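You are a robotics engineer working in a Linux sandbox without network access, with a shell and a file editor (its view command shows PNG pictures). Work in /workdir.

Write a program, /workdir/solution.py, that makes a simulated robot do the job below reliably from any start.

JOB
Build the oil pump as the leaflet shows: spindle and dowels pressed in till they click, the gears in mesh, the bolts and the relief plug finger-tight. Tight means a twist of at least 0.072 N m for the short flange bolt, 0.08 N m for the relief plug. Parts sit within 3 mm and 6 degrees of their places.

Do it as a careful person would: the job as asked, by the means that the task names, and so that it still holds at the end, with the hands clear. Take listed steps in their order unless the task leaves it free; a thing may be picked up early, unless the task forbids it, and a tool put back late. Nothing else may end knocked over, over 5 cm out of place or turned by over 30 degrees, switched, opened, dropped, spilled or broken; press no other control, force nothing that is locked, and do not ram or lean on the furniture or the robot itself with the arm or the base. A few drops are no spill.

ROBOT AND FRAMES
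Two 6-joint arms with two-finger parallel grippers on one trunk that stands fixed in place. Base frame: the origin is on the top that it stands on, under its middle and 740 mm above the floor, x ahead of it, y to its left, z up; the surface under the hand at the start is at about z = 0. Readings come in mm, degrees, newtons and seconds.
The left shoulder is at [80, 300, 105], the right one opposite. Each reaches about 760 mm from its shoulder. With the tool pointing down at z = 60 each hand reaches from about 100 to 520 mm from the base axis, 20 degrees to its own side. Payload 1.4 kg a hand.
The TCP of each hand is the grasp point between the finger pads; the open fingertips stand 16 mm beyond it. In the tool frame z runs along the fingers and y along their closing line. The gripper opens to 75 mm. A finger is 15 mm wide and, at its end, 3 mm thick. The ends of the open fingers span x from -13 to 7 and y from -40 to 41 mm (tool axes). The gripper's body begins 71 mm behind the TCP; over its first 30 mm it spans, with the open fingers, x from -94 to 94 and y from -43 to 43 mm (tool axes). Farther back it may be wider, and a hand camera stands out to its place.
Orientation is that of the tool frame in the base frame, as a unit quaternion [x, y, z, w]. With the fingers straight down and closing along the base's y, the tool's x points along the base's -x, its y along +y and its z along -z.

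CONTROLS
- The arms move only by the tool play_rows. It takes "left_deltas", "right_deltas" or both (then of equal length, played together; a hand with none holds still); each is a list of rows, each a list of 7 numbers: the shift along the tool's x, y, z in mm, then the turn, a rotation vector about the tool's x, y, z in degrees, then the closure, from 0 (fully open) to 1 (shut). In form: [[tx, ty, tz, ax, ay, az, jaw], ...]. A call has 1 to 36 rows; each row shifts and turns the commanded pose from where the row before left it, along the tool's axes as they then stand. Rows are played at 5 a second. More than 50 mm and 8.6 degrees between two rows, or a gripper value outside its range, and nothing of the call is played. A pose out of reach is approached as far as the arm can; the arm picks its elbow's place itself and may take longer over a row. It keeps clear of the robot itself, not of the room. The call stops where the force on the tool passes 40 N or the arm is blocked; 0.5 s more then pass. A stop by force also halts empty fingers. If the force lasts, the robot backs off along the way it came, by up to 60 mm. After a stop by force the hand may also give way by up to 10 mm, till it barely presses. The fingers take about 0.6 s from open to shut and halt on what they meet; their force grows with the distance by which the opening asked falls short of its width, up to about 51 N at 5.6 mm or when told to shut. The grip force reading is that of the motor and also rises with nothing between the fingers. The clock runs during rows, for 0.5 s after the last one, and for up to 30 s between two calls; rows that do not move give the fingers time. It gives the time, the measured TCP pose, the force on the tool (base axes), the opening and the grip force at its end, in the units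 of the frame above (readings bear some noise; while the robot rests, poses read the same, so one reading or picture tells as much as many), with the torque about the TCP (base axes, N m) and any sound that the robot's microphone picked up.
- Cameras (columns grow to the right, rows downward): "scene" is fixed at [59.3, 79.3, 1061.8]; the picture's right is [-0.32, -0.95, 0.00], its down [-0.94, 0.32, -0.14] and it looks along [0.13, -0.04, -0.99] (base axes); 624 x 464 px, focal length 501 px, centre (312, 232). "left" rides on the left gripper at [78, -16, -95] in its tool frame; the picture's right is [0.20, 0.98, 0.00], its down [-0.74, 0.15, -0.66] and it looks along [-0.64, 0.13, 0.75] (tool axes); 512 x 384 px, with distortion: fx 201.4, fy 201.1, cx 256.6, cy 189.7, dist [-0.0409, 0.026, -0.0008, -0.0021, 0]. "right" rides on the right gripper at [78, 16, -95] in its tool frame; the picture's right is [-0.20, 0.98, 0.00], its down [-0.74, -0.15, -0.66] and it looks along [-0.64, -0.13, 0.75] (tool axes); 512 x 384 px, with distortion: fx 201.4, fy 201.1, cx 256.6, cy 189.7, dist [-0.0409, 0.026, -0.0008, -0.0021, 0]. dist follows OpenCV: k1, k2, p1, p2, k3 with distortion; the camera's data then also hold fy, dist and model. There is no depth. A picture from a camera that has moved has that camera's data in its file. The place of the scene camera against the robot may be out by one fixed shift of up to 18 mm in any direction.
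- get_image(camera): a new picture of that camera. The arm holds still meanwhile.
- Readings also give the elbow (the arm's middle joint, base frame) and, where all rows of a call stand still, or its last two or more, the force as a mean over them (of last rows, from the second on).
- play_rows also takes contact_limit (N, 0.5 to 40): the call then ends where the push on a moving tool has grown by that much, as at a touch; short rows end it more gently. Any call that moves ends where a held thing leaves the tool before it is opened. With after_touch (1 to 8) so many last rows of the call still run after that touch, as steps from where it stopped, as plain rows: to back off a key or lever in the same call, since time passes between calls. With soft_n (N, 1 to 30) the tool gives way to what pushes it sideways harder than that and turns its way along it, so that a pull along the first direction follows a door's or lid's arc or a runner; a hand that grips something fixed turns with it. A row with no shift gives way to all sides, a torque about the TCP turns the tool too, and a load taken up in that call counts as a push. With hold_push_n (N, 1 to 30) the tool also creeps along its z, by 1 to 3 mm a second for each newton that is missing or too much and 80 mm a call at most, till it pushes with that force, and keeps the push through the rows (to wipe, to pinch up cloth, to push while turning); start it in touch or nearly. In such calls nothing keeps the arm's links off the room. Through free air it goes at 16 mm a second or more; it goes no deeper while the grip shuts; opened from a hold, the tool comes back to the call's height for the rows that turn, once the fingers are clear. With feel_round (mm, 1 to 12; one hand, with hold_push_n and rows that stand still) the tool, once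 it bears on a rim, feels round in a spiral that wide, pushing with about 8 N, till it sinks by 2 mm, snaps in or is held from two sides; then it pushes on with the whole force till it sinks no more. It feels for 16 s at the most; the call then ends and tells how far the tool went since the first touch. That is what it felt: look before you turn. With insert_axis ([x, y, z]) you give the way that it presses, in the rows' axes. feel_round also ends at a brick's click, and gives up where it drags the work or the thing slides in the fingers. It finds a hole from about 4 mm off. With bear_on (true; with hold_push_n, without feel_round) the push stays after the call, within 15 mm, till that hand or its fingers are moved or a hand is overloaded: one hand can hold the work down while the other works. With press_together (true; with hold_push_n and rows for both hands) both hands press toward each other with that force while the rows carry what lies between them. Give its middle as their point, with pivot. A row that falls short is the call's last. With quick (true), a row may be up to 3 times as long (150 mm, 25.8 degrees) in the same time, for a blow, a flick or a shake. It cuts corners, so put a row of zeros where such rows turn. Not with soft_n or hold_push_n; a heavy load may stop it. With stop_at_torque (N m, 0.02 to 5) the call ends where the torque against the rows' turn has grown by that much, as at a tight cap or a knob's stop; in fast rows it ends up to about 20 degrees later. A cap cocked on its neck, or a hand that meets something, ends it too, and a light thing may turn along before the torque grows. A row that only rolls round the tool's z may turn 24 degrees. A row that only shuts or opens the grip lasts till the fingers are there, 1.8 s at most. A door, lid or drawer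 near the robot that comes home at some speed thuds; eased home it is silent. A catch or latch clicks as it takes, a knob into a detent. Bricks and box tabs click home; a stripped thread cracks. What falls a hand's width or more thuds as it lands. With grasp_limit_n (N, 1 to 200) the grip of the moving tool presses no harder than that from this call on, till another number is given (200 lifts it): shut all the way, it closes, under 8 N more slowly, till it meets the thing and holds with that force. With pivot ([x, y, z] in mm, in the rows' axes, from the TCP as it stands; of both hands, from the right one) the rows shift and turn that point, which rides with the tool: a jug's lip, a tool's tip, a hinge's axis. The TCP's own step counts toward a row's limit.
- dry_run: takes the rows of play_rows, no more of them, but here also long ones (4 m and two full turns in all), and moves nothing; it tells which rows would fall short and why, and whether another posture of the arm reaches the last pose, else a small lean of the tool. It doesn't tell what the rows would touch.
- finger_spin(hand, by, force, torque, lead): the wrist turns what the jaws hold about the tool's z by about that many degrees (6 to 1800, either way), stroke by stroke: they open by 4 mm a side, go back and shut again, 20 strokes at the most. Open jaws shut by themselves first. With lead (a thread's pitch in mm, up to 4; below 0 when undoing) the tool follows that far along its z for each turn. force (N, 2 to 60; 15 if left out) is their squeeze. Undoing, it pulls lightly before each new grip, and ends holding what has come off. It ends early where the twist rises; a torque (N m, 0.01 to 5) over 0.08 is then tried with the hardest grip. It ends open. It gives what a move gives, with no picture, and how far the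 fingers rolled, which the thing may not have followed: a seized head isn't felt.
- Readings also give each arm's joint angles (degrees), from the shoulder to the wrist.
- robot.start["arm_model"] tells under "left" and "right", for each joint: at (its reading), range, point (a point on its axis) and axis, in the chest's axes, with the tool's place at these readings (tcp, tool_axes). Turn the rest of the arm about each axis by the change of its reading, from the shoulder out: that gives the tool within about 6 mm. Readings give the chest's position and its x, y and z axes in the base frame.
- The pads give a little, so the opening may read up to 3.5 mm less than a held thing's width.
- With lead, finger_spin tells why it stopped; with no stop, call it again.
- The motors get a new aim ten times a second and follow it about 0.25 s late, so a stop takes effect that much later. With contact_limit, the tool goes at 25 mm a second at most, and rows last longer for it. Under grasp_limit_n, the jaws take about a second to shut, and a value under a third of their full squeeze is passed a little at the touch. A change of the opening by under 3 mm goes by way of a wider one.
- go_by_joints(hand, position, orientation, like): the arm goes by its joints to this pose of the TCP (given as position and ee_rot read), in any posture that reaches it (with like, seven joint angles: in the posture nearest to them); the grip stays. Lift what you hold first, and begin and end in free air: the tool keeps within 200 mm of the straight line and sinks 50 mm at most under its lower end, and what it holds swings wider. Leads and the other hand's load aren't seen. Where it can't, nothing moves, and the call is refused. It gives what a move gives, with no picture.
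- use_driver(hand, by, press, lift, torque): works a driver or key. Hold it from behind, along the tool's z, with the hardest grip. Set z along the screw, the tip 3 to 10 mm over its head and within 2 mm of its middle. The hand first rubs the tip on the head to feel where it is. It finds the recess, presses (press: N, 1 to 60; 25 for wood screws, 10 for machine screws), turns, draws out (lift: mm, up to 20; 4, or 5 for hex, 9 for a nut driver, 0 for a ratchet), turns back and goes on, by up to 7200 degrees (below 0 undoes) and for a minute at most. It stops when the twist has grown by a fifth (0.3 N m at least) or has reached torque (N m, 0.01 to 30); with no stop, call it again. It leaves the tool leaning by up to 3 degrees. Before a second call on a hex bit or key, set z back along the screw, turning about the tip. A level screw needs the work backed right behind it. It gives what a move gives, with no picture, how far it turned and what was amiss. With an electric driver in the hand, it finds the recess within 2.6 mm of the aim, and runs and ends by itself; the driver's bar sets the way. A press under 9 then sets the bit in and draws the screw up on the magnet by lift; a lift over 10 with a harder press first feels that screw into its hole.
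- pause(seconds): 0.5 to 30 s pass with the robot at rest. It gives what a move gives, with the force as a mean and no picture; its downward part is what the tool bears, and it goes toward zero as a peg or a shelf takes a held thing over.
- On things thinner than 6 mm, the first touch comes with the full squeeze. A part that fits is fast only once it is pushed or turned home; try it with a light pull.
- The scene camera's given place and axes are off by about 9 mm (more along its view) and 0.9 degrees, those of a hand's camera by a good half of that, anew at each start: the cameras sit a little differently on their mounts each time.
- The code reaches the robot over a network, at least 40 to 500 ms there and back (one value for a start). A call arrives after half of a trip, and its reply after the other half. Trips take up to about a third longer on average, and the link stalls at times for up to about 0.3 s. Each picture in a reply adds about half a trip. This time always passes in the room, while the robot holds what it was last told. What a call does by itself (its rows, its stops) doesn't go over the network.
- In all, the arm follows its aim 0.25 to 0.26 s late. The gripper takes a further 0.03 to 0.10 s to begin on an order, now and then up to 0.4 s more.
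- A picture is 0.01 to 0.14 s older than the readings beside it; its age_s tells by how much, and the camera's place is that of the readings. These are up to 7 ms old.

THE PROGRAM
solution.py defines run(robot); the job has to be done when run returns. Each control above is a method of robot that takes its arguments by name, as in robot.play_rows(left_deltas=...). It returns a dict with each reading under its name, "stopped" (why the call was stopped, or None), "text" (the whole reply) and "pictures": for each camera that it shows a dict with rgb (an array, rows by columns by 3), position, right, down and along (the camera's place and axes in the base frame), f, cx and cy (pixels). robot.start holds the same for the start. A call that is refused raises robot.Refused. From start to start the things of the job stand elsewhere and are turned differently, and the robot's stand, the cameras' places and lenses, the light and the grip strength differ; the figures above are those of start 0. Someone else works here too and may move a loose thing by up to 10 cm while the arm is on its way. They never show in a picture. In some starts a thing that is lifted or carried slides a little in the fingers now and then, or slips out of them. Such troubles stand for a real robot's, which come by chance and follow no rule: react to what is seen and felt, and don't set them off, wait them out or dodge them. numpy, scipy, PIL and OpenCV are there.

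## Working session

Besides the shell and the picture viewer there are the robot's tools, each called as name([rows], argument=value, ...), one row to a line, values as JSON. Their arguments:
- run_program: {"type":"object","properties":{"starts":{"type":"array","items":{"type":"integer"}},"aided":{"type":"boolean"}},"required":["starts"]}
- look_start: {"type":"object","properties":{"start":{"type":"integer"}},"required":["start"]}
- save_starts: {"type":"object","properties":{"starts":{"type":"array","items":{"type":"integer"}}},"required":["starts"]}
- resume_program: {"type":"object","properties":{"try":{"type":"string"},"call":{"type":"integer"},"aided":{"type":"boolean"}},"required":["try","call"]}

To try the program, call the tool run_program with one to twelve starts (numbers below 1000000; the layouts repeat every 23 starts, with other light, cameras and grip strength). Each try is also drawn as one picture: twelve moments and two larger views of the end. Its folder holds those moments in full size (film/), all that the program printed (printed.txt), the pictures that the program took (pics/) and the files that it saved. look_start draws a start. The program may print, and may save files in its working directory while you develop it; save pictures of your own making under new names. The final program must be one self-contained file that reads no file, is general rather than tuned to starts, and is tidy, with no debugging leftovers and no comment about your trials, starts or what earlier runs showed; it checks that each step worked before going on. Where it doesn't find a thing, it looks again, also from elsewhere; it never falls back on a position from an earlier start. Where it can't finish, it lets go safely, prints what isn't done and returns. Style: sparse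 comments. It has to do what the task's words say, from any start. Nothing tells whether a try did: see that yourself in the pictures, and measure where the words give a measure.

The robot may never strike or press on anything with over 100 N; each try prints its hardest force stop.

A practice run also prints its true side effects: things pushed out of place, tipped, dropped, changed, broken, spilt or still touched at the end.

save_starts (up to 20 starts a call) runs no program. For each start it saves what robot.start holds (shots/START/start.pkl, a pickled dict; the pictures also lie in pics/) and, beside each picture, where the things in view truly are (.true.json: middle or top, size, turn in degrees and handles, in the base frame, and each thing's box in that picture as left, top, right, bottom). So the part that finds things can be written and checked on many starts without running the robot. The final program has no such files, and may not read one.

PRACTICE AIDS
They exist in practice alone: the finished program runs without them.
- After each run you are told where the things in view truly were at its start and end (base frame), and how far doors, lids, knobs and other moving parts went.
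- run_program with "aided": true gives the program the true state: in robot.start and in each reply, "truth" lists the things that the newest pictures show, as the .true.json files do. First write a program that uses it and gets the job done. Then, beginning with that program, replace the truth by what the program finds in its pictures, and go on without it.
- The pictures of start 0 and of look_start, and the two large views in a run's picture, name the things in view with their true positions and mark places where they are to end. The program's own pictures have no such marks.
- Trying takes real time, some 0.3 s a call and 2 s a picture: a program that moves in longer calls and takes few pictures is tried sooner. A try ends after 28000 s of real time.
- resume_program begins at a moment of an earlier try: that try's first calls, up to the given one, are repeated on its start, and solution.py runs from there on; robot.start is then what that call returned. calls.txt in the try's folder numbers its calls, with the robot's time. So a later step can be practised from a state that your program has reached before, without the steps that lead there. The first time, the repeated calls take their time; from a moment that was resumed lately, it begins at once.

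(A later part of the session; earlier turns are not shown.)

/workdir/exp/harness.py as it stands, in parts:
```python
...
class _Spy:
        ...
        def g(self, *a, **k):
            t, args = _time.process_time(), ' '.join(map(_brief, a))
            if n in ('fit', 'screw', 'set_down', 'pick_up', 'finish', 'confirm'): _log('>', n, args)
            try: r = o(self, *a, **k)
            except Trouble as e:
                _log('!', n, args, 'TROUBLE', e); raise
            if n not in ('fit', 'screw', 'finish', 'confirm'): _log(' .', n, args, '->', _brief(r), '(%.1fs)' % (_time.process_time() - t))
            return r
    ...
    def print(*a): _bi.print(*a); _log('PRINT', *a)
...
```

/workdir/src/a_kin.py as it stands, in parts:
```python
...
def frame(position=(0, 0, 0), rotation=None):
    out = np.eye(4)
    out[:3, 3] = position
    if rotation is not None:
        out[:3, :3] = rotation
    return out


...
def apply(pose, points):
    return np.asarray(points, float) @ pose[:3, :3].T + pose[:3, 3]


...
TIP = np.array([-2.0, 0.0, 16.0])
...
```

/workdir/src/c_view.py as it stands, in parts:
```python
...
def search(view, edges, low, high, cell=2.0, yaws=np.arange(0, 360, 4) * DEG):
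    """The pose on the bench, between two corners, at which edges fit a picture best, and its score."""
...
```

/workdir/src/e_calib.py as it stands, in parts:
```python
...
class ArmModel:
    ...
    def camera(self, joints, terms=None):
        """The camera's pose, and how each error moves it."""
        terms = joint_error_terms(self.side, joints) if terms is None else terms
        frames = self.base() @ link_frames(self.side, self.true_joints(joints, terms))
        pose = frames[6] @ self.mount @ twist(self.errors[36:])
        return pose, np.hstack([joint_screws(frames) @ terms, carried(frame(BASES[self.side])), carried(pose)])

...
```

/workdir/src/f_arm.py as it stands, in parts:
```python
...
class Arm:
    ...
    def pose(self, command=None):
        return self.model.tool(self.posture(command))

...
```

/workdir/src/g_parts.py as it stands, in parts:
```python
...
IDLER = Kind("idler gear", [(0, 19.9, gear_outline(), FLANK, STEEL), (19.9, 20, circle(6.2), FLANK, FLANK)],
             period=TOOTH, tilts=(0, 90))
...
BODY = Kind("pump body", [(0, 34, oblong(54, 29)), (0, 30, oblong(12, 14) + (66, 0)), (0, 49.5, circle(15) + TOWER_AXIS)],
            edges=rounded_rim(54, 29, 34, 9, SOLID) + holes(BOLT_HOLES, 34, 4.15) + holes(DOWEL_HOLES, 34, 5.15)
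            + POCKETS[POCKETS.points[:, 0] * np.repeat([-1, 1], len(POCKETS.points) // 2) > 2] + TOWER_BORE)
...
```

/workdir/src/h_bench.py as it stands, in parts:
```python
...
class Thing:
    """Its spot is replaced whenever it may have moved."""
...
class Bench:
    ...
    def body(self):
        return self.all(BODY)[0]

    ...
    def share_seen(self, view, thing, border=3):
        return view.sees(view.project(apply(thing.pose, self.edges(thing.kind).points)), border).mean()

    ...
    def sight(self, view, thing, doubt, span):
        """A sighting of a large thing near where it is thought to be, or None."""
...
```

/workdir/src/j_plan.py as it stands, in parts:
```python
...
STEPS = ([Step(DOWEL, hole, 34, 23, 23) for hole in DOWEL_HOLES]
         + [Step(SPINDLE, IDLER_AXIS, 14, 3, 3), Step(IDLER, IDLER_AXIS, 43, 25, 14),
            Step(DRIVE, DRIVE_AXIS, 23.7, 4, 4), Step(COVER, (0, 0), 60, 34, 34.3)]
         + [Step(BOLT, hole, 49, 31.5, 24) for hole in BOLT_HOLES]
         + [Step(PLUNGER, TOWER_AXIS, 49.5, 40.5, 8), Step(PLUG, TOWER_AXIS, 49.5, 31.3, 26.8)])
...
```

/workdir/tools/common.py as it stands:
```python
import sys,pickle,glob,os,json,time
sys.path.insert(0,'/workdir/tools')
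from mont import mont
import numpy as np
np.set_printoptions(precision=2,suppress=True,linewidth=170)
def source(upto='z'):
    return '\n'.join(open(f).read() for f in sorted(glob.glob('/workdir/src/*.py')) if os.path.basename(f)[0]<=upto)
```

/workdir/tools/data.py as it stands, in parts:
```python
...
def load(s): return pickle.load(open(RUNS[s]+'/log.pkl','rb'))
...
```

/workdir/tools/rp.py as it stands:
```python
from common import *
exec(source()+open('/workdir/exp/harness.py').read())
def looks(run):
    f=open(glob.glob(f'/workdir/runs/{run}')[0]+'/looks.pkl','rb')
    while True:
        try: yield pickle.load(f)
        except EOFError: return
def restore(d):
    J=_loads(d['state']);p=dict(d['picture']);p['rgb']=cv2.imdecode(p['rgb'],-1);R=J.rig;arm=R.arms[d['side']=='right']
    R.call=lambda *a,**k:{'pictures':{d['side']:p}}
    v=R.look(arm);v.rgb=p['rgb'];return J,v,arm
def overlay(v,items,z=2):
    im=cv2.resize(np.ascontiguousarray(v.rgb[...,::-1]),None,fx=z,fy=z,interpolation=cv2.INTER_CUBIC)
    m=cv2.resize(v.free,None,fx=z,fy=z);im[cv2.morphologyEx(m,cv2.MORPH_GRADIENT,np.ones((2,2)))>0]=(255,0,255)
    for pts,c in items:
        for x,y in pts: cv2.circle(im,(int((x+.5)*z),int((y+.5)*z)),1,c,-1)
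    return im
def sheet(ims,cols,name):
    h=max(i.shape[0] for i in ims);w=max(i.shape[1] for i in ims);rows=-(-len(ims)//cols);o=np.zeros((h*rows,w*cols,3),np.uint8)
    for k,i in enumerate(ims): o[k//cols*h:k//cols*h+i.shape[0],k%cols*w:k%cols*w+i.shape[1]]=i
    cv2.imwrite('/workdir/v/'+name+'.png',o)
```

```bash
cd /workdir && awk '/=== STEP 11/,0' runs/024_start15/out.txt | grep -vE "^(! fit|PRINT|! pick| \. wiggle)" | cut -c1-175 | head -60
```

```text
=== STEP 11 relief plug call 609
> fit relief plug 0
> pick_up relief plug
 . choose_grasp relief plug [relief plug<245.3 -203.8 0.0 y42.3 t0.0>] -> [[101.62 right <246.7 -205.2 44.5 y-47.7 t0.0> <-2.0 0.0 44.5 y-90.0 t0.0>] ] (1.4s)
  611 1180s L33 tip 170.1 487.7 151.8 y-0 miss 1.8 0.5 0.5 F 1 1 1 M-0.02 w74.6/0 
  613 1189s R36 tip 253.7 -228.7 79.2 y-65 miss 8.4 -24.9 3.2 F 1 2 1 M-0.07 w45.8/0 
  614 1190s R4 tip 247.3 -206.1 74.8 y-48 miss 2.0 -2.4 -1.2 F 1 -1 -0 M-0.02 w45.8/0 
  616 PIC right 
 . locate  relief plug<245.3 -203.8 0.0 y42.3 t0.0> -> <244.1 -201.7 0.0 y44.4 t0.0> (0.1s)
 . choose_grasp relief plug [relief plug<244.1 -201.7 0.0 y44.4 t0.0>] -> [[100.09 right <245.5 -203.1 44.5 y-45.6 t0.0> <-2.0 0.0 44.5 y-90.0 t0.0>] ] (1.9s)
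  618 1195s R3 tip 244.3 -204.1 73.7 y-46 miss 0.2 -2.4 -2.3 F 1 0 0 M-0.02 w45.8/0 
  620 1198s R12 tip 244.7 -204.1 27.2 y-45 miss 0.6 -2.4 -1.3 F -0 -0 -0 M-0.02 w45.8/0 
  621 1201s R9 tip 244.3 -203.1 27.4 y-45 miss 0.2 -1.4 -1.1 F -1 -1 -1 M0.01 w45.8/0 
  622 1204s R9 tip 244.1 -202.6 27.8 y-46 miss -0.0 -1.0 -0.7 F 0 0 -0 M-0.01 w45.8/0 
  623 1206s R1 tip 244.3 -203.1 27.9 y-45 miss 0.1 -1.4 -0.6 F 0 -0 -0 M-0.03 w18.2/59 plug(257,-205 z0..37 y-17 t0)
  624 1208s R8 tip 244.5 -203.6 101.9 y-45 miss 0.1 -0.7 -2.0 F 2 1 -0 M0.02 w18.2/59 plug(258,-206 z74..111 y-17 t0)
 . pick_up relief plug -> right (4.1s)
> set_down right relief plug
  626 1213s R19 tip 110.5 -82.2 101.5 y180 miss 1.5 -2.2 -2.3 F -1 -0 -1 M0.01 w17.9/59 plug(122,-83 z73..110 y-151 t1)
  628 PIC right 
 . measure_load hold(-3.1 0.0 43.9 s-0.1 y-89.8) -> hold(-3.2 -0.3 45.0 s-2.7 y-89.8) (0.1s)
  629 1218s R13 tip 111.0 -81.3 38.8 y180 miss 0.8 -1.5 -1.2 F -1 -1 -1 M0.01 w17.9/59 plug(122,-82 z10..48 y-151 t2)
  630 1219s R3 tip 111.1 -81.2 34.4 y180 miss 0.9 -1.4 0.4 F 1 0 -0 M-0.01 w17.9/60 plug(122,-82 z6..43 y-151 t2)
  631 1221s R4 tip 110.6 -81.2 28.3 y180 miss 0.4 -1.4 0.9 F -0 1 1 M-0.01 w17.9/59 plug(122,-83 z0..37 y-151 t2)
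  632 1222s R4 tip 110.6 -80.8 28.0 y180 miss 0.4 -1.1 6.7 F 1 -1 7 M0.02 w17.9/59 plug(122,-82 z0..37 y-151 t2)
  633 1224s R2 tip 111.4 -81.5 28.2 y180 miss 0.8 -0.7 0.1 F -1 1 -0 M-0.04 w17.9/59 
  634 1225s R1 tip 111.4 -81.4 28.1 y180 miss 0.8 -0.6 0.0 F -1 0 -0 M-0.05 w46.1/0 plug(121,-83 z0..37 y-151 t0)
  635 1227s R6 tip 112.2 -83.3 73.7 y180 miss -0.7 -1.8 -2.3 F -0 0 -0 M0.05 w46.1/0 
 . set_down right relief plug -> None (0.8s)
> pick_up relief plug
 . choose_grasp relief plug [relief plug<110.5 -81.1 0.0 y-90.2 t0.0>] -> [[30.81 left <109.5 -79.4 44.5 y119.8 t0.0> <-2.0 0.0 44.5 y-150.0 t0.0>] ] (0.3s)
  637 1233s R24 tip 148.7 -486.7 158.1 y0 miss -1.6 -0.6 0.3 F -0 0 -1 M0.07 w46.1/0 
  639 1240s L31 tip 110.2 -80.6 74.9 y120 miss -0.2 0.5 -1.1 F -0 1 0 M0.05 w45.8/0 
  641 PIC left 
 . locate  relief plug<110.5 -81.1 0.0 y-90.2 t0.0> -> <110.4 -85.1 0.0 y-90.7 t0.0> (0.1s)
 . choose_grasp relief plug [relief plug<110.4 -85.1 0.0 y-90.7 t0.0>] -> [[27.37 left <109.4 -83.3 44.5 y119.3 t0.0> <-2.0 0.0 44.5 y-150.0 t0.0>] ] (0.3s)
  643 1243s L3 tip 110.6 -83.9 74.3 y120 miss 0.2 1.1 -1.7 F 0 1 -0 M-0.01 w45.8/0 
  645 1247s L12 tip 110.2 -84.1 26.3 y119 miss -0.1 0.9 -2.2 F 1 0 -1 M-0.01 w45.8/0 
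  646 1250s L9 tip 111.3 -84.1 26.5 y119 miss 0.9 0.9 -2.0 F -0 -2 0 M-0.04 w45.8/0 
  647 1252s L9 tip 110.9 -84.7 27.2 y119 miss 0.5 0.4 -1.3 F -0 -1 0 M0.01 w45.8/0 
  648 1253s L1 tip 110.9 -83.9 28.0 y119 miss 0.5 1.1 -0.5 F -0 1 1 M-0.01 w17.9/59 plug(122,-82 z0..37 y-151 t1)
  649 1256s L8 tip 110.9 -84.8 104.6 y119 miss 0.1 -0.6 0.5 F -0 2 -1 M-0.01 w17.9/59 plug(122,-83 z77..113 y-151 t0)
 . pick_up relief plug -> left (0.9s)
  651 1261s L18 tip 404.1 215.1 100.3 y-114 miss 0.7 0.1 -3.7 F 1 0 -1 M0.01 w17.9/59 plug(417,209 z74..110 y-25 t1)
  653 PIC left 
 . locate hold(-2.8 0.0 44.0 s-0.2 y-150.0) pump body<338.4 199.5 0.0 y-4.1 t0.0> -> <338.3 199.4 0.2 y-4.3 t0.0> (0.2s)
 . measure_load hold(-2.8 0.0 44.0 s-0.2 y-150.0) -> hold(-3.5 0.2 44.7 s-3.1 y-150.0) (0.2s)
  655 1264s L3 tip 417.8 196.4 103.7 y-114 miss 1.2 1.7 -1.0 F -1 0 -1 M0.01 w17.9/59 plug(431,192 z77..115 y-25 t2)
  657 1266s L4 tip 416.3 194.8 86.0 y-114 miss 0.1 1.2 -1.3 F -0 1 -1 M0.01 w17.9/59 plug(429,190 z60..97 y-25 t3)
  658 PIC left 
 . locate hold(-3.5 0.2 44.7 s-3.1 y-150.0) pump body<338.3 199.4 0.0 y-4.3 t0.0> -> <338.0 198.4 -0.1 y-4.3 t0.0> (0.3s)
  659 1270s L9 tip 415.6 192.5 77.5 y-114 miss -0.3 -0.0 -4.6 F 2 -1 -0 M-0.01 w17.9/59 plug(428,187 z50..88 y-25 t3)
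  660 1272s L9 tip 416.1 191.5 80.0 y-114 miss 0.2 -1.1 -2.1 F 1 0 -1 M0.03 w17.9/59 plug(429,186 z53..91 y-25 t3)
  661 1275s L9 tip 416.2 193.5 82.9 y-114 miss 0.3 1.0 0.8 F -1 0 -0 M0.00 w17.9/59 plug(429,187 z56..94 y-25 t3)
  662 1276s L4 tip 415.7 193.1 75.7 y-114 miss -0.2 0.6 2.8 F 1 -0 1 M-0.04 w17.9/60 plug(428,187 z49..87 y-25 t3)
  663 1278s L4 tip 415.6 192.6 75.0 y-114 miss -0.3 0.1 9.4 F 0 0 4 M-0.01 w17.9/59 
  664 1282s L13 tip 415.6 192.7 75.1 y-114 miss 0.2 -0.6 6.3 F 1 1 2 M0.00 w17.9/59 bolt(389,174 z24..60 y-4 t0)
  665 1285s L13 tip 415.5 192.6 75.4 y-114 miss 0.1 -0.7 6.5 F 0 -0 2 M-0.01 w17.9/59 
  666 1288s L13 tip 415.9 193.3 75.2 y-114 miss 0.6 0.1 6.0 F 1 -0 1 M0.02 w17.9/59 
  667 1292s L13 tip 415.5 192.5 75.2 y-114 miss 0.1 -0.8 6.2 F -1 0 2 M-0.03 w17.9/60 dowel(308,201 z23..46 y44 t0)
```

```bash
cd /workdir && awk '/  667 /,0' runs/024_start15/out.txt | grep -E "plug\(|measure|locate|^>|body\(" | cut -c1-215 | head -64
```

```text
  668 1295s L13 tip 416.0 192.2 75.3 y-114 miss 0.6 -1.1 6.2 F -1 -0 1 M-0.01 w17.9/59 plug(429,187 z49..87 y-25 t3)
  671 1306s L13 tip 417.6 192.0 75.5 y-114 miss 2.2 -1.3 6.0 F -0 1 2 M0.03 w17.9/59 plug(431,186 z49..87 y-25 t3)
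  672 1308s L7 tip 416.0 191.8 103.6 y-114 miss -1.6 -0.2 -1.2 F 0 0 0 M-0.03 w17.9/59 plug(429,186 z77..115 y-25 t3)
> fit relief plug 1
  674 1310s L3 tip 403.4 216.0 104.1 y-114 miss -0.5 0.6 -0.7 F 2 0 -0 M0.03 w17.9/58 plug(416,210 z77..115 y-25 t3)
 . locate hold(-3.5 0.2 44.7 s-3.1 y-150.0) pump body<338.0 198.4 0.0 y-4.3 t0.0> -> <337.9 199.3 0.2 y-4.4 t0.0> (0.2s)
 . measure_load hold(-3.5 0.2 44.7 s-3.1 y-150.0) -> hold(-3.2 0.4 44.8 s-2.7 y-150.0) (0.1s)
  678 1313s L3 tip 416.0 194.6 106.2 y-114 miss -0.4 0.3 1.4 F -1 0 -2 M-0.01 w17.9/60 plug(429,190 z79..117 y-24 t2)
  680 1315s L4 tip 413.7 193.5 85.9 y-114 miss -2.3 0.2 -1.4 F 1 -0 -0 M0.00 w17.9/58 plug(427,189 z59..97 y-24 t3)
 . locate hold(-3.2 0.4 44.8 s-2.7 y-150.0) pump body<337.9 199.3 0.0 y-4.4 t0.0> -> <337.8 198.9 -0.1 y-4.3 t0.0> (0.2s)
  682 1318s L9 tip 414.5 194.1 82.2 y-114 miss -1.4 1.1 0.0 F -0 0 -1 M0.00 w17.9/59 plug(427,189 z56..93 y-25 t2)
  683 1321s L9 tip 414.4 193.0 81.8 y-114 miss -1.5 -0.0 -0.4 F -0 -0 -0 M-0.01 w17.9/59 plug(427,187 z55..93 y-25 t2)
  684 1324s L9 tip 415.6 193.2 83.0 y-114 miss -0.3 0.2 0.8 F -1 0 -0 M-0.01 w17.9/59 plug(428,188 z57..94 y-25 t3)
  685 1325s L4 tip 416.1 193.1 75.6 y-114 miss 0.1 0.0 2.6 F -1 1 2 M0.00 w17.9/58 plug(429,188 z49..87 y-25 t3)
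  687 1330s L13 tip 415.8 192.7 75.2 y-114 miss 0.4 -1.1 6.5 F 0 0 2 M-0.02 w17.9/59 plug(429,188 z49..87 y-24 t3)
  688 1334s L13 tip 415.6 192.7 75.1 y-114 miss 0.2 -1.1 6.1 F -1 0 2 M-0.04 w17.9/58 plug(429,187 z49..87 y-24 t3)
  692 1348s L13 tip 415.1 193.3 75.2 y-114 miss -0.3 -0.5 6.1 F 1 -0 3 M-0.01 w17.9/59 plug(428,188 z49..87 y-25 t3)
  695 1357s L7 tip 415.7 194.0 104.8 y-114 miss -0.6 0.9 -0.1 F -1 1 0 M-0.04 w17.9/59 plug(429,188 z78..116 y-25 t3)
> fit relief plug 2
  697 1359s L3 tip 403.4 215.7 104.1 y-114 miss -0.4 -0.0 -0.7 F 2 0 -1 M-0.02 w17.9/59 plug(416,209 z77..115 y-25 t3)
 . locate hold(-3.2 0.4 44.8 s-2.7 y-150.0) pump body<337.8 198.9 0.0 y-4.3 t0.0> -> <338.0 199.8 0.1 y-4.4 t0.0> (0.3s)
 . measure_load hold(-3.2 0.4 44.8 s-2.7 y-150.0) -> hold(-3.1 0.5 44.8 s-2.6 y-150.0) (0.1s)
  701 1362s L3 tip 414.6 194.8 105.8 y-114 miss -1.8 -0.0 1.0 F -1 0 -2 M0.02 w17.9/59 plug(428,189 z79..117 y-25 t2)
  703 1364s L4 tip 414.0 194.4 88.4 y-114 miss -2.1 0.6 1.1 F 0 1 -0 M-0.01 w17.9/58 plug(427,189 z62..100 y-25 t2)
 . locate hold(-3.1 0.5 44.8 s-2.6 y-150.0) pump body<338.0 199.8 0.0 y-4.4 t0.0> -> <337.9 198.9 0.0 y-4.3 t0.0> (0.3s)
  705 1367s L9 tip 415.3 195.0 82.9 y-114 miss -0.8 1.9 0.5 F -0 -0 -0 M0.03 w17.9/59 plug(428,189 z56..94 y-25 t2)
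  706 1370s L9 tip 415.3 193.7 82.2 y-114 miss -0.8 0.6 -0.2 F 0 0 -1 M0.05 w17.9/59 plug(428,188 z56..93 y-24 t2)
  708 1374s L5 tip 415.1 193.3 75.7 y-114 miss -1.0 0.2 3.9 F 3 0 3 M0.03 w17.9/59 plug(428,188 z49..87 y-24 t2)
  710 1379s L13 tip 414.8 193.5 75.2 y-114 miss -0.7 -0.4 6.3 F 0 0 3 M0.02 w17.9/59 plug(428,188 z49..87 y-24 t3)
  715 1396s L13 tip 416.8 192.5 75.2 y-114 miss 1.3 -1.4 6.2 F -1 0 1 M-0.03 w17.9/59 plug(430,187 z49..87 y-24 t3)
  716 1400s L13 tip 418.0 193.3 75.5 y-114 miss 2.5 -0.6 6.5 F 2 1 2 M0.03 w17.9/59 plug(431,188 z49..87 y-24 t3)
  718 1406s L7 tip 414.8 194.5 104.9 y-114 miss -1.3 0.9 -0.0 F -0 1 -1 M-0.03 w17.9/59 plug(428,188 z78..116 y-25 t3)
> fit relief plug 3
> set_down left relief plug
  720 1411s L19 tip 108.8 -85.4 106.6 y105 miss -1.7 -1.8 1.7 F 0 2 -2 M0.02 w17.9/59 plug(120,-84 z78..116 y-165 t1)
 . measure_load hold(-3.1 0.5 44.8 s-2.6 y-150.0) -> hold(-2.7 0.9 44.8 s-1.9 y-150.0) (0.1s)
  723 1415s L13 tip 108.5 -80.3 38.7 y105 miss -0.9 0.1 -1.1 F 0 -1 1 M0.02 w17.9/59 plug(121,-78 z11..48 y-165 t2)
  724 1417s L4 tip 108.5 -79.4 35.2 y105 miss -0.9 1.1 1.4 F 0 -1 0 M-0.01 w17.9/59 plug(120,-77 z7..44 y-165 t2)
  725 1418s L4 tip 108.3 -79.0 29.7 y105 miss -1.1 1.4 1.5 F -0 -0 -1 M-0.02 w17.9/59 plug(120,-76 z1..39 y-165 t2)
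  726 1420s L4 tip 108.2 -79.8 27.6 y105 miss -1.2 0.7 4.9 F 1 0 2 M0.00 w17.9/59 plug(120,-77 z0..37 y-165 t2)
  728 1422s L2 tip 107.9 -79.5 28.0 y105 miss -0.5 0.5 0.4 F 1 -2 1 M-0.03 w17.9/59 plug(120,-76 z0..37 y-165 t2)
  729 1424s L1 tip 108.2 -78.3 28.0 y105 miss -0.3 1.7 0.4 F 0 -0 -0 M0.00 w45.8/0 plug(120,-76 z0..37 y-165 t0)
> pick_up relief plug
 . locate  relief plug<109.1 -79.6 0.0 y-105.0 t0.0> -> <108.5 -78.9 0.0 y-109.0 t0.0> (0.1s)
  740 1438s L1 tip 108.1 -78.4 30.1 y101 miss -0.4 0.4 1.6 F -0 2 -0 M0.01 w17.9/59 plug(121,-76 z1..37 y-168 t0)
  741 1440s L8 tip 107.7 -78.7 99.5 y101 miss -0.4 -0.1 -6.6 F 0 2 -1 M0.00 w17.9/59 ## None ['left hand out of reach, approached as far as the arm can: row 7 (row 7: the arm would meet the other arm; short by 9.0 m
  743 1446s L21 tip 402.3 216.8 106.2 y-114 miss -0.7 2.4 0.1 F 1 -0 0 M-0.01 w17.9/59 plug(416,212 z78..115 y-23 t1)
 . locate hold(-2.6 0.0 46.1 s-0.2 y-150.0) pump body<337.9 198.9 0.0 y-4.3 t0.0> -> <337.9 199.6 0.0 y-4.4 t0.0> (0.3s)
 . measure_load hold(-2.6 0.0 46.1 s-0.2 y-150.0) -> hold(-3.3 0.3 46.3 s-2.1 y-150.0) (0.2s)
  747 1449s L3 tip 414.3 197.6 107.2 y-114 miss -1.8 3.5 0.8 F -1 0 0 M0.01 w17.9/59 plug(428,193 z79..116 y-24 t1)
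  749 1451s L4 tip 414.3 195.9 90.6 y-114 miss -1.5 2.5 1.8 F -0 -0 -0 M0.02 w17.9/59 plug(428,192 z63..100 y-24 t1)
 . locate hold(-3.3 0.3 46.3 s-2.1 y-150.0) pump body<337.9 199.5 0.0 y-4.4 t0.0> -> <337.8 198.5 -0.4 y-4.4 t0.0> (0.4s)
  751 1455s L9 tip 413.8 193.6 83.5 y-114 miss -1.9 1.3 -0.0 F -1 0 -0 M0.01 w17.9/59 plug(427,189 z55..93 y-24 t1)
  752 1457s L9 tip 415.2 193.3 81.4 y-114 miss -0.6 1.1 -2.1 F 1 0 1 M0.01 w17.9/59 plug(428,189 z53..90 y-24 t1)
  753 1460s L9 tip 414.0 193.3 83.7 y-114 miss -1.8 1.1 0.2 F 0 0 -1 M0.00 w17.9/59 plug(427,188 z56..93 y-24 t1)
  754 1463s L9 tip 415.6 192.2 84.4 y-114 miss -0.2 -0.0 0.9 F 0 -0 -0 M-0.03 w17.9/60 plug(429,187 z56..94 y-24 t2)
  755 1464s L4 tip 416.2 191.4 77.8 y-114 miss 0.5 -0.8 3.4 F 2 0 2 M0.01 w17.9/59 plug(430,187 z50..87 y-24 t2)
  756 1466s L3 tip 416.4 192.4 76.8 y-114 miss 0.6 0.2 8.9 F -0 -0 4 M-0.02 w17.9/59 plug(429,187 z49..87 y-24 t2)
  761 1483s L13 tip 415.2 192.2 77.0 y-114 miss 0.1 -0.8 6.3 F -0 1 2 M-0.02 w17.9/59 plug(429,188 z49..87 y-24 t2)
  765 1495s L7 tip 412.5 193.3 104.2 y-114 miss -3.0 0.4 -2.2 F -0 -0 -1 M-0.04 w17.9/59 plug(426,188 z76..113 y-24 t2)
> fit relief plug 4
  767 1498s L3 tip 400.4 214.6 104.7 y-114 miss -3.1 -0.0 -1.6 F -0 1 -1 M-0.03 w17.9/59 plug(414,209 z76..114 y-24 t2)
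 . locate hold(-3.3 0.3 46.3 s-2.1 y-150.0) pump body<337.8 198.4 0.0 y-4.4 t0.0> -> <338.1 199.9 -0.0 y-4.4 t0.0> (0.3s)
 . measure_load hold(-3.3 0.3 46.3 s-2.1 y-150.0) -> hold(-3.3 0.6 46.3 s-2.3 y-150.0) (0.1s)
```

```bash
cd /workdir && cat > tools/sm.py <<'E'
import sys,re,glob
for f in sorted(glob.glob(f'/workdir/runs/{sys.argv[1]}_start*/out.txt'),key=lambda f:int(re.findall(r'start(\d+)',f)[0])):
    out=[];w=0;tilt='';sl='';k=''
    for l in open(f):
        if l.startswith('=== STEP'): k=l.split()[3];out.append('|'+k[:2])
        m=re.search(r'measure_load hold\((\S+) (\S+) (\S+) s(\S+) .*-> hold\((\S+) (\S+) (\S+) s(\S+) ',l)
        if m: v=list(map(float,m.groups()));sl='%+.1f,%+.1f'%(v[4]-v[0],v[7]-v[3]) if len(sys.argv)>2 else ''
        if l.startswith(' . wiggle'): w+=1
        if re.match(r'( \.|!) (slide_in|press_in)',l): out.append('%s%s%s'%(sl,' w%d'%w if w else '','X' if l[0]=='!' else ''));w=0
    print(re.findall(r'start(\d+)',f)[0],' '.join(filter(None,out)))
E
python tools/sm.py 024 1; awk '/fit relief plug 5/,0' runs/024_start15/out.txt | grep -E "plug\(|measure|locate|^>|body\(" | cut -c1-170 | head -14
```

```text
3 |do +0.8,+0.6 |do +1.3,+0.5 |sp -0.8,+0.2 |id -0.3,+0.9 |dr -2.5,-1.7 |co -0.7,-0.1 |bo -0.9,-1.3 |bo -3.4,-2.6 w5 |bo -1.6,-1.7 |bo -0.5,-2.5 |pl -1.1,-1.4 |re -1.9,-2.2
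4 |do +0.8,+1.0 |do +0.1,+0.1 w1 |sp +0.6,+1.2 |id -0.5,+0.3 w2 |dr +0.1,-0.5 w1 |co +0.4,-0.7 |bo -0.4,-0.4 |bo -0.2,-3.2 |bo -0.9,-1.4 |bo -1.5,-1.5 |pl +0.3,-1.0 |re +0.2,-0.7
5 |do +0.2,+0.6 |do +0.2,-0.3 |sp -0.6,+0.3 |id +0.2,+0.6 |dr -1.2,-1.4 |co +0.4,-0.3 |bo -1.0,-1.4 |bo -0.7,-0.9 |bo -0.9,-1.9 |bo -0.9,-1.0 |pl +0.5,+0.1 |re -1.2,-2.3
6 |do +0.0,-0.3 |do -0.5,+0.2 |sp -0.3,+0.2 |id -0.8,+0.4 |dr -1.0,-0.9 |co +0.6,-0.5 |bo -1.0,-0.8 w1 |bo -0.9,-1.3 |bo -1.4,-2.0 |bo -0.3,-0.7 |pl -0.2,-0.2
7 |do +0.1,+0.3 |do +0.7,+1.2 |sp +0.2,+0.6 |id +0.3,+0.9 |dr -0.8,-0.7 |co +1.5,+1.1 w8X -0.1,-0.1 w14X -0.1,+0.0 w12X -0.9,-0.2 |bo -0.5,-0.9 |bo -0.2,-0.8 |bo -0.3,-0.4 |bo -0.3,-0.4 |pl +0.3,-0.1 |re +0.1,-1.5
8 |do +0.9,+0.3 |do +0.8,+0.3 |sp -0.4,-0.0 |id +0.5,+0.7 |dr -0.4,-0.9 |co -1.2,-0.2 |bo -2.5,-2.0 w1 |bo -1.5,-2.4 |bo -0.7,-1.6 |bo -0.8,-0.7 |pl -0.8,-0.8 |re -1.4,-2.2
9 |do -0.4,+0.8 |do -0.4,+0.1 |sp -1.1,-2.2 |id -0.6,+0.5 |dr +0.3,-1.4 w1 |co +0.5,-0.5 |bo -0.4,-0.8 w2 |bo -1.7,-1.5 |bo -0.1,-1.5 |bo -2.2,-1.3 |pl -0.4,-0.8 |re -2.2,-1.5
10 |do -0.1,-0.1 |do +0.3,+0.5 |sp -0.5,+0.8 |id -0.3,+1.1 |dr -0.6,-2.4 w1 |co -0.3,-0.4 w1 |bo +0.3,-0.7 w4 |bo -1.1,-0.4 |bo +0.3,-0.9 w3 |bo
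11 |do +0.1,+0.5 |do -0.2,+0.4 |sp
14 |do +0.1,+0.1 |do +0.0,+0.3 |sp -0.4,+0.7 |id +0.7,+1.4 |dr -2.4,-1.8 |co
15 |do +0.4,+0.5 |do +0.4,+1.1 w1 |sp +0.1,+0.4 w6X -0.3,-0.7 |id +0.2,+1.4 |dr -0.4,-0.7 |co +0.1,-0.9 |bo -0.6,-0.7 |bo -1.9,-2.4 w7 |bo -0.7,-1.0 |bo +0.1,-1.0 w5 |pl +0.1,-1.0 |re -0.7,-2.9 w8X +0.3,+0.4 w8X +0.1,+0.1 w8X -0.7,-1.9 w8X +0.0,-0.2 w8X -0.1,-0.1 w7
16 |do -0.4,+1.6 |do +0.9,+1.6 |sp +0.7,+3.5 |id +0.2,+1.5 |dr -1.6,-0.6 |co -1.0,-1.5 w1 |bo -1.4,-1.4 |bo -0.8,-1.2 |bo -2.3,-2.3 |bo -0.6,-1.0 |pl +0.1,+0.8 w1 |re +0.7,-0.3
> fit relief plug 5
  791 1549s L3 tip 403.4 216.2 105.2 y-114 miss -0.3 1.4 -1.1 F 1 -0 1 M-0.01 w17.9/59 plug(417,211 z77..114 y-24 t2)
 . locate hold(-3.3 0.6 46.3 s-2.3 y-150.0) pump body<337.9 198.5 0.0 y-4.4 t0.0> -> <338.2 199.6 0.1 y-4.4 t0.0> (0.3s)
 . measure_load hold(-3.3 0.6 46.3 s-2.3 y-150.0) -> hold(-3.4 0.7 46.3 s-2.4 y-150.0) (0.2s)
  795 1552s L3 tip 416.4 196.0 108.1 y-114 miss -0.2 1.9 1.8 F -1 -1 1 M-0.01 w17.9/59 plug(430,191 z80..117 y-24 t2)
  797 1554s L4 tip 415.5 195.5 89.9 y-114 miss -0.9 2.3 1.1 F 0 0 1 M0.00 w17.9/59 plug(429,191 z62..99 y-24 t2)
 . locate hold(-3.4 0.7 46.3 s-2.4 y-150.0) pump body<338.2 199.6 0.0 y-4.4 t0.0> -> <338.0 198.8 -0.1 y-4.3 t0.0> (0.3s)
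  799 1557s L9 tip 414.3 193.8 83.9 y-114 miss -1.8 1.2 0.1 F -0 0 -1 M-0.01 w17.9/59 plug(428,189 z56..93 y-24 t2)
  800 1560s L9 tip 415.7 193.9 83.8 y-114 miss -0.4 1.3 0.0 F 1 0 0 M-0.02 w17.9/59 plug(429,188 z56..93 y-25 t2)
  810 1590s L13 tip 416.5 195.8 70.4 y-114 miss 1.0 2.5 -0.6 F 0 0 -0 M0.01 w17.9/59 plug(430,191 z42..79 y-24 t1)
  811 1592s L5 tip 416.4 194.3 61.0 y-114 miss 0.2 1.6 0.6 F 1 -0 -0 M-0.01 w17.9/59 plunger(430,190 z8..26 y178 t0) dowel(396,193 z23..46 y-58 t0) plug(430,190 z33..70 y
> screw  <338.0 198.8 -0.1 y-4.3 t0.0> relief plug 0
  812 1595s L9q tip 414.7 190.2 58.1 y66 miss 1.2 -2.6 5.3 F -1 0 1 M0.01 w17.9/59 drive(368,195 z4..60 y-55 t0) bolt(392,213 z24..60 y-162 t0) plug(430,190 z30..67 y156 
  814 1601s L9q tip 416.6 193.7 58.3 y66 miss 1.5 0.8 1.6 F 1 -2 2 M0.01 w18.2/28 bolt(389,173 z24..60 y-4 t0) bolt(393,213 z24..60 y-162 t0) plug(430,190 z30..66 y-24 t0
```

```bash
cd /workdir/tools && cat > fits.py <<'E'
# dataset of insertions: (start, step, look1, look2, final tip)
exec(open('/workdir/tools/rp.py').read())
import re
def fits(run,starts):
    for s in starts:
        L={d['n']:d for d in looks('%s_start%d'%(run,s))};pics=[];tip=None
        for l in open('/workdir/runs/%s_start%d/out.txt'%(run,s)):
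            if l.startswith('=== STEP'): k=int(l.split()[2])
            if l.startswith('> fit'): att=int(l.split()[-1]);w=0
            if ' PIC ' in l: pics.append(int(l.split()[0]))
            m=re.search(r'tip (\S+) (\S+) (\S+)',l)
            if m: tip=np.array(list(map(float,m.groups())))
            if l.startswith(' . wiggle'): w+=1
            if re.match(r' \. (slide_in|press_in)',l): yield s,STEPS[k],L[pics[-3]],L[pics[-2]],L[pics[-1]],tip,w
E
cat > a10.py <<'E'
exec(open('/workdir/tools/fits.py').read())
res=collections.defaultdict(list)
for s,step,d0,d1,d2,tip,w in fits('024',eval(sys.argv[1])):
    J1,v1,a1=restore(d1);J,v,arm=restore(d2);B=J.bench
    tool=frame(tip,arm.pose(arm.command)[:3,:3])@frame(-TIP);seat=np.array([*step.place,step.entry])
    def at(hold):
        p=tool@hold;z=min(step.entry,44)-3 if step.kind is not IDLER else 34
        return p[:3,3]+p[:3,2]*(z-p[2,3])
    def seen(B,v):
        t=Thing(BODY,B.body().pose);g=B.sight(v,t,3,8) if B.share_seen(v,t)>.3 else None
        return None if g is None else apply(B.models[v.camera].camera(v.joints)[0]@g.pose,seat)
    s1=seen(B,v1);s2=seen(B,v);sg=apply(B.body().pose,seat)
    if s2 is None: s2=s1*np.nan
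    e=lambda h,p:((at(h)-p)*[1,1,0])@tool[:3,:2]
    res[step.kind.name].append(np.r_[s,w,e(v1.load.hold,sg),e(v1.load.hold,s1),e(v1.load.hold,s2),e(v.load.hold,sg),e(v.load.hold,s1),e(v.load.hold,s2)])
pickle.dump(dict(res),open('/tmp/res%d.pkl'%eval(sys.argv[1])[0],'wb'))
E
rm -f /tmp/res*.pkl; ./par a10.py "[3,4,5,6,7,8,9,10,11,14,15,16]"; cat > a10b.py <<'E'
import pickle,glob,numpy as np,collections
np.set_printoptions(precision=1,suppress=True,linewidth=170)
R=collections.defaultdict(list)
for f in glob.glob('/tmp/res*.pkl'):
    for k,v in pickle.load(open(f,'rb')).items(): R[k]+=v
print('prior:global,far,close | measured: global,far,close')
for k,v in R.items():
    v=np.array(v);print(k,len(v),'close',np.isfinite(v[:,6]).sum());print('  ',np.nanmean(v[:,2:],0));print('  ',np.nanstd(v[:,2:],0))
E
python a10b.py
```

```text
prior:global,far,close | measured: global,far,close
dowel 24 close 24
   [-0.7 -0.1 -0.7 -0.1 -0.9 -0.  -0.6 -0.  -0.6 -0.  -0.7  0. ]
   [0.9 0.7 0.9 0.7 0.8 0.5 0.7 0.6 0.7 0.6 0.5 0.4]
spindle 11 close 11
   [-0.6  0.2 -0.5  0.2 -0.1  0.1 -1.   0.2 -0.8  0.2 -0.5  0.1]
   [1.  0.6 1.  0.7 0.8 0.5 0.8 0.6 0.8 0.6 0.7 0.5]
idler gear 11 close 11
   [ 0.  -0.4  0.  -0.4  0.1 -0.2 -0.2 -0.2 -0.1 -0.2 -0.1 -0. ]
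   [1.2 1.  1.2 1.  0.8 0.8 0.9 0.7 0.9 0.7 0.6 0.5]
drive gear 11 close 11
   [ 0.7 -0.5  0.7 -0.5  0.5 -0.2  0.  -0.3  0.1 -0.3 -0.2 -0. ]
   [0.8 0.9 0.8 0.9 0.8 0.7 0.6 0.9 0.6 0.9 0.5 0.7]
cover 10 close 0
   [-0.2  0.5 -0.2  0.5  nan  nan -0.3  0.5 -0.4  0.5  nan  nan]
   [1.1 1.2 1.2 1.1 nan nan 0.7 1.1 0.8 1.1 nan nan]
bolt 39 close 39
   [ 0.8 -0.3  0.8 -0.4  0.2 -0.2  0.  -0.4  0.1 -0.4 -0.5 -0.2]
   [1.1 0.9 1.1 0.9 1.  0.6 0.6 0.8 0.7 0.8 0.6 0.6]
plunger 9 close 9
   [-0.4 -0.3 -0.4 -0.2 -0.6 -0.2 -0.5 -0.3 -0.5 -0.2 -0.8 -0.2]
   [0.8 0.8 0.8 0.9 0.6 0.7 0.8 0.8 0.8 0.9 0.6 0.5]
relief plug 8 close 7
   [ 0.7 -0.5  0.7 -0.5 -0.3 -0.2  0.2 -0.5  0.2 -0.5 -0.6 -0.2]
   [1.1 0.7 1.1 0.7 1.3 0.6 0.7 0.6 0.8 0.6 0.5 0.5]/workdir/tools/a10b.py:8: RuntimeWarning: Mean of empty slice
  v=np.array(v);print(k,len(v),'close',np.isfinite(v[:,6]).sum());print('  ',np.nanmean(v[:,2:],0));print('  ',np.nanstd(v[:,2:],0))
numpy/lib/_nanfunctions_impl.py:2015: RuntimeWarning: Degrees of freedom <= 0 for slice.
  var = nanvar(a, axis=axis, dtype=dtype, out=out, ddof=ddof,
```

```bash
cd /workdir && awk '/=== STEP 5/,/=== STEP 6/' runs/024_start7/out.txt | grep -vE "^(! fit|PRINT|! pick| \. wiggle)" | sed -E 's/ (dowel|spindle|idler|drive)\([^)]*\)//g' | cut -c1-190 | sed -n '22,75p'
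```

```text
  256 375s R2 tip 150.9 -18.5 3.9 y-150 miss 0.6 1.2 6.8 F 0 1 4 M0.01 w57.8/52 
  257 376s R2 tip 151.5 -19.7 4.5 y-150 miss 0.6 -1.1 0.6 F -0 -2 -2 M-0.02 w57.8/51 cover(153,-21 z0..16 y-150 t0)
  258 377s R1 tip 150.7 -18.8 5.5 y-150 miss -0.2 -0.3 1.6 F -0 0 -1 M0.00 w74.7/0 
  259 379s R7 tip 150.9 -19.2 77.3 y-150 miss 0.5 -0.0 1.3 F 0 0 -0 M-0.03 w74.7/0 
 . set_down right cover -> None (0.5s)
> pick_up cover
 . choose_grasp cover [cover<150.6 -18.8 0.0 y-150.2 t0.0>] -> [[18.15 left <148.9 -19.8 18.0 y-150.2 t0.0> <-2.0 0.0 18.0 y-0.0 t0.0>] ] (0.1s)
  261 385s R27 tip 165.0 -484.6 156.5 y0 miss 0.1 -0.3 1.7 F 1 0 1 M0.03 w74.7/0 
  263 390s L21 tip 150.5 -18.3 76.9 y-150 miss -0.1 0.6 0.9 F -1 1 -0 M-0.03 w75.0/0 
  265 PIC left 
 . locate  cover<150.6 -18.8 0.0 y-150.2 t0.0> -> <150.5 -19.2 0.1 y-149.6 t0.0> (0.3s)
 . choose_grasp cover [cover<150.4 -19.2 0.0 y-149.6 t0.0>] -> [[16.28 left <148.7 -20.3 18.0 y-149.6 t0.0> <-2.0 0.0 18.0 y-0.0 t0.0>] ] (0.1s)
  267 392s L3 tip 150.8 -18.7 76.6 y-150 miss 0.4 0.6 0.6 F -1 -0 -0 M-0.02 w75.0/0 
  269 395s L14 tip 150.4 -20.0 3.6 y-150 miss -0.0 -0.8 1.6 F -0 0 -0 M-0.01 w75.0/0 
  270 397s L9 tip 150.6 -17.8 1.4 y-150 miss 0.2 1.4 -0.6 F -0 -0 -0 M0.03 w75.0/0 
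  271 400s L9 tip 151.0 -19.1 1.7 y-150 miss 0.5 0.1 -0.3 F 1 0 -0 M-0.01 w75.0/0 
  272 401s L1 tip 151.0 -19.1 1.7 y-150 miss 0.5 0.1 -0.3 F -0 1 0 M-0.03 w57.8/51 
  273 403s L8 tip 149.6 -16.5 72.8 y-150 miss -1.1 2.5 -5.0 F 0 -0 -2 M0.02 w57.8/51 cover(151,-18 z70..86 y-150 t1)
 . pick_up cover -> left (0.6s)
  275 409s L25 tip 309.8 72.4 74.3 y25 miss -2.0 0.6 -4.8 F -0 -1 -1 M0.00 w57.8/51 cover(311,69 z66..82 y25 t1)
  277 PIC left 
 . locate hold(-1.5 0.0 17.7 s0.1 y0.0) pump body<340.4 -85.9 0.0 y25.3 t0.0> -> <342.7 -84.3 0.4 y25.3 t0.0> (0.2s)
 . measure_load hold(-1.5 0.0 17.7 s0.1 y0.0) -> hold(-0.0 -0.1 19.3 s1.2 y0.1) (0.1s)
  279 412s L7 tip 338.3 -82.9 76.5 y25 miss -2.5 1.8 -4.5 F 2 -4 0 M0.02 w57.8/51 cover(339,-86 z67..86 y25 t3)
  281 413s L3 tip 338.6 -83.3 67.6 y25 miss -2.2 2.0 -4.7 F -0 0 -1 M0.01 w57.8/51 cover(339,-87 z59..77 y25 t2)
  282 PIC left 
  283 416s L9 tip 340.1 -83.2 67.3 y25 miss -0.7 2.1 0.0 F -0 0 -2 M0.02 w57.8/51 cover(340,-87 z59..76 y25 t2)
  284 418s L9 tip 342.3 -84.2 62.7 y25 miss 1.4 1.1 -4.6 F -0 1 -2 M-0.04 w57.8/51 cover(343,-87 z54..72 y25 t2)
  285 420s L9 tip 341.1 -84.5 65.8 y25 miss 0.2 0.8 -1.5 F 0 0 -1 M0.00 w57.8/51 cover(342,-87 z57..75 y25 t2)
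  286 423s L9 tip 341.4 -85.0 65.8 y25 miss 0.6 0.4 -1.5 F 0 -0 -1 M0.00 w57.8/51 cover(342,-88 z57..75 y25 t2)
  287 424s L5 tip 343.0 -84.0 52.7 y25 miss 2.2 1.3 -3.1 F -1 2 -2 M0.00 w57.8/51 cover(343,-88 z44..62 y25 t2)
  288 426s L5 tip 342.8 -84.4 43.5 y25 miss 1.9 0.9 0.8 F 1 0 -1 M0.04 w57.8/51 cover(344,-87 z35..53 y25 t3)
  289 427s L4 tip 343.9 -83.4 42.4 y26 miss 3.1 2.0 8.9 F 2 -2 5 M0.05 w57.8/51 cover(344,-87 z34..52 y25 t3)
  290 431s L13 tip 342.7 -84.2 42.4 y25 miss 3.0 0.2 7.2 F -0 -0 1 M-0.01 w57.8/51
  291 434s L13 tip 342.2 -84.4 42.3 y25 miss 2.4 -0.1 7.1 F 0 -1 0 M0.02 w57.8/51 
  292 437s L13 tip 342.0 -84.5 42.2 y25 miss 2.3 -0.1 7.1 F 1 -1 2 M0.00 w57.8/50
  293 440s L13 tip 341.7 -84.9 42.3 y25 miss 2.0 -0.6 7.3 F 1 -1 2 M-0.06 w57.8/51 cover(343,-88 z34..52 y25 t3)
  294 443s L13 tip 341.1 -84.9 42.4 y25 miss 1.4 -0.6 7.3 F 1 0 2 M-0.07 w57.8/51 body(361,-80 z0..50 y25 t0)
  295 447s L13 tip 340.0 -82.9 42.2 y26 miss 0.3 1.4 7.0 F 2 -4 3 M0.07 w57.8/51 body(359,-78 z0..50 y25 t0) cover(341,-86 z34..51 y25 t2)
  296 450s L13 tip 337.6 -83.1 41.5 y26 miss -2.1 1.2 6.5 F 1 -0 3 M-0.01 w57.8/51 body(356,-78 z0..50 y26 t0) cover(338,-86 z34..51 y26 t1)
  297 453s L13 tip 337.3 -84.1 41.6 y26 miss -2.4 0.2 7.4 F 0 1 2 M0.04 w57.8/50 body(356,-79 z0..50 y25 t0) cover(338,-87 z34..50 y25 t1)
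! slide_in 34 0.01 TROUBLE it doesn't go in
  298 455s L8 tip 336.5 -88.0 73.7 y26 miss -0.7 -4.1 -7.1 F 1 0 -1 M0.00 w57.8/51 cover(337,-91 z66..82 y26 t1)
> fit cover 1
  300 458s L7 tip 313.4 66.9 78.0 y26 miss 0.5 -6.0 -3.0 F -0 -1 -1 M-0.01 w57.8/51 cover(315,63 z69..87 y25 t2)
  302 PIC left 
 . locate hold(-0.0 -0.1 19.3 s1.2 y0.1) pump body<342.6 -84.6 0.0 y25.3 t0.0> -> <336.7 -85.3 -0.1 y25.4 t0.0> (0.2s)
 . measure_load hold(-0.0 -0.1 19.3 s1.2 y0.1) -> hold(-0.1 -0.1 19.4 s1.1 y0.2) (0.1s)
  304 460s L7 tip 333.7 -88.3 78.9 y25 miss -1.3 -3.1 -1.8 F -1 1 -2 M-0.01 w57.8/51 cover(334,-92 z70..89 y25 t3)
  306 461s L3 tip 334.0 -90.0 70.6 y25 miss -1.1 -4.2 -1.8 F -1 2 -3 M0.03 w57.8/51 cover(335,-93 z62..80 y25 t2)
  307 PIC left 
  308 464s L9 tip 335.1 -90.5 67.3 y26 miss 0.0 -4.8 -0.2 F 1 -0 -2 M0.01 w57.8/50 cover(335,-94 z59..76 y25 t2)
  309 466s L9 tip 334.2 -87.0 67.3 y25 miss -0.9 -1.3 -0.1 F 0 1 -1 M0.02 w57.8/51 cover(334,-91 z59..76 y25 t2)
  310 469s L9 tip 334.5 -86.0 67.2 y26 miss -0.6 -0.2 -0.2 F -0 0 -1 M0.01 w57.8/51 cover(334,-90 z59..76 y25 t2)
```

```bash
cd /workdir && awk '/=== STEP 2/,/=== STEP 3/' runs/024_start15/out.txt | grep -vE "^(! fit|PRINT|! pick| \. wiggle)" | sed -E 's/ (dowel|idler|drive)\([^)]*\)//g' | cut -c1-160 | sed -n '14,50p'
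```

```text
 . pick_up spindle -> left (0.6s)
  157 277s L18 tip 324.2 178.8 105.4 y49 miss -0.3 1.3 0.1 F 0 -1 0 M0.02 w10.6/59 spindle(337,175 z74..115 y16 t0)
  159 PIC left 
 . locate hold(-3.0 0.0 45.3 s-0.1 y150.0) pump body<335.6 201.1 0.0 y-1.2 t0.0> -> <335.4 200.4 0.1 y-1.5 t0.0> (0.2s)
 . measure_load hold(-3.0 0.0 45.3 s-0.1 y150.0) -> hold(-2.9 0.2 45.3 s0.3 y150.0) (0.2s)
  161 280s L3 tip 319.9 203.0 104.7 y49 miss -0.5 1.3 -0.5 F 0 -1 -0 M0.03 w10.6/59 spindle(333,199 z74..114 y15 t0)
  163 282s L7 tip 319.8 202.3 52.8 y49 miss -0.2 0.6 0.5 F 0 -0 -0 M0.03 w10.6/60 spindle(334,199 z22..63 y15 t1)
  164 PIC left 
 . locate hold(-2.9 0.2 45.3 s0.3 y150.0) pump body<335.4 200.4 0.0 y-1.5 t0.0> -> <335.0 200.4 0.1 y-1.5 t0.0> (0.2s)
  165 286s L9 tip 317.7 203.1 47.1 y49 miss -1.9 1.5 -0.3 F -1 1 -1 M-0.02 w10.6/59 spindle(331,199 z17..57 y15 t1)
  166 288s L9 tip 319.3 201.4 46.9 y48 miss -0.2 -0.2 -0.5 F 1 -1 -1 M0.02 w10.6/59 spindle(333,197 z17..57 y15 t0)
  167 290s L4 tip 320.4 201.1 43.6 y48 miss 0.8 -0.5 6.2 F 0 -1 5 M0.01 w10.6/59 spindle(333,197 z14..54 y15 t1)
  168 294s L13 tip 320.1 200.9 43.5 y48 miss 1.9 -0.8 5.6 F -1 0 4 M-0.02 w10.6/59 
  169 295s L2 tip 319.9 201.6 43.6 y48 miss 3.7 -0.5 7.9 F -3 1 3 M0.00 w10.6/60 
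  170 296s L4 tip 319.4 200.8 42.6 y48 miss 6.7 -1.8 14.6 F -0 -1 10 M0.04 w10.6/59 
  171 298s L4 tip 319.4 200.8 41.7 y48 miss 10.4 -2.4 22.2 F -2 0 13 M0.03 w10.6/59 
  172 302s L13 tip 320.2 201.5 43.4 y48 miss 2.0 -0.3 7.3 F 0 -1 5 M0.01 w10.6/59 spindle(334,197 z14..54 y15 t1)
  173 303s L2 tip 320.1 201.4 43.4 y48 miss 3.9 -0.7 7.8 F -0 -1 4 M-0.01 w10.6/59 
  174 304s L4 tip 319.8 201.0 42.8 y48 miss 7.2 -1.6 14.9 F -1 0 10 M0.02 w10.6/59 
  175 306s L4 tip 319.3 200.8 42.2 y48 miss 10.4 -2.4 22.5 F -2 1 13 M-0.01 w10.6/59 spindle(334,198 z14..54 y15 t1)
  176 309s L13 tip 320.6 201.8 43.5 y48 miss 2.4 0.0 7.0 F -2 -0 3 M0.02 w10.6/59
  177 311s L2 tip 319.9 201.1 43.4 y48 miss 3.8 -1.0 7.7 F 1 0 4 M-0.05 w10.6/59 
  178 312s L4 tip 319.7 201.5 42.6 y48 miss 7.1 -1.1 14.8 F -1 -1 10 M0.00 w10.6/59 
  179 314s L4 tip 319.5 200.9 42.0 y48 miss 10.5 -2.3 22.4 F -0 -1 15 M-0.02 w10.6/59 spindle(334,198 z14..54 y15 t2)
  180 317s L13 tip 320.3 201.0 43.7 y48 miss 2.1 -0.8 7.3 F 1 -0 5 M-0.03 w10.6/59 
  181 318s L2 tip 320.2 201.3 43.6 y49 miss 4.0 -0.8 7.8 F 1 -1 4 M0.01 w10.6/59 
  182 320s L4 tip 320.0 201.1 42.9 y48 miss 7.4 -1.5 14.8 F -0 -0 8 M0.00 w10.6/59 
  183 322s L4 tip 320.0 201.2 42.2 y49 miss 11.0 -2.0 22.4 F -1 -0 14 M0.00 w10.6/58 
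  184 325s L13 tip 320.4 202.4 43.5 y48 miss 2.2 0.6 6.9 F -0 1 4 M0.02 w10.6/59 body(369,199 z0..50 y-2 t0)
  185 326s L2 tip 320.2 202.1 43.5 y48 miss 4.1 0.1 7.9 F -1 -0 4 M-0.01 w10.6/59 
  186 328s L4 tip 319.9 201.4 42.6 y48 miss 7.3 -1.2 14.7 F -0 0 9 M0.01 w10.6/59 
  187 330s L4 tip 319.5 201.3 42.0 y49 miss 10.6 -1.9 22.4 F -1 -0 13 M-0.03 w10.6/58 
  188 333s L13 tip 320.4 202.2 43.4 y49 miss 2.2 0.4 7.0 F 0 0 3 M0.01 w10.6/59 
  189 334s L2 tip 319.7 201.5 43.2 y49 miss 3.5 -0.5 7.7 F -0 1 3 M0.02 w10.6/59 spindle(334,199 z14..54 y15 t2)
  190 336s L4 tip 319.8 201.6 42.8 y48 miss 7.2 -1.0 15.1 F -1 -2 10 M0.03 w10.6/60 
  191 338s L4 tip 319.5 201.7 41.9 y49 miss 10.6 -1.5 22.2 F -2 -1 14 M-0.01 w10.6/58 
! press_in 14 TROUBLE it doesn't click home
```

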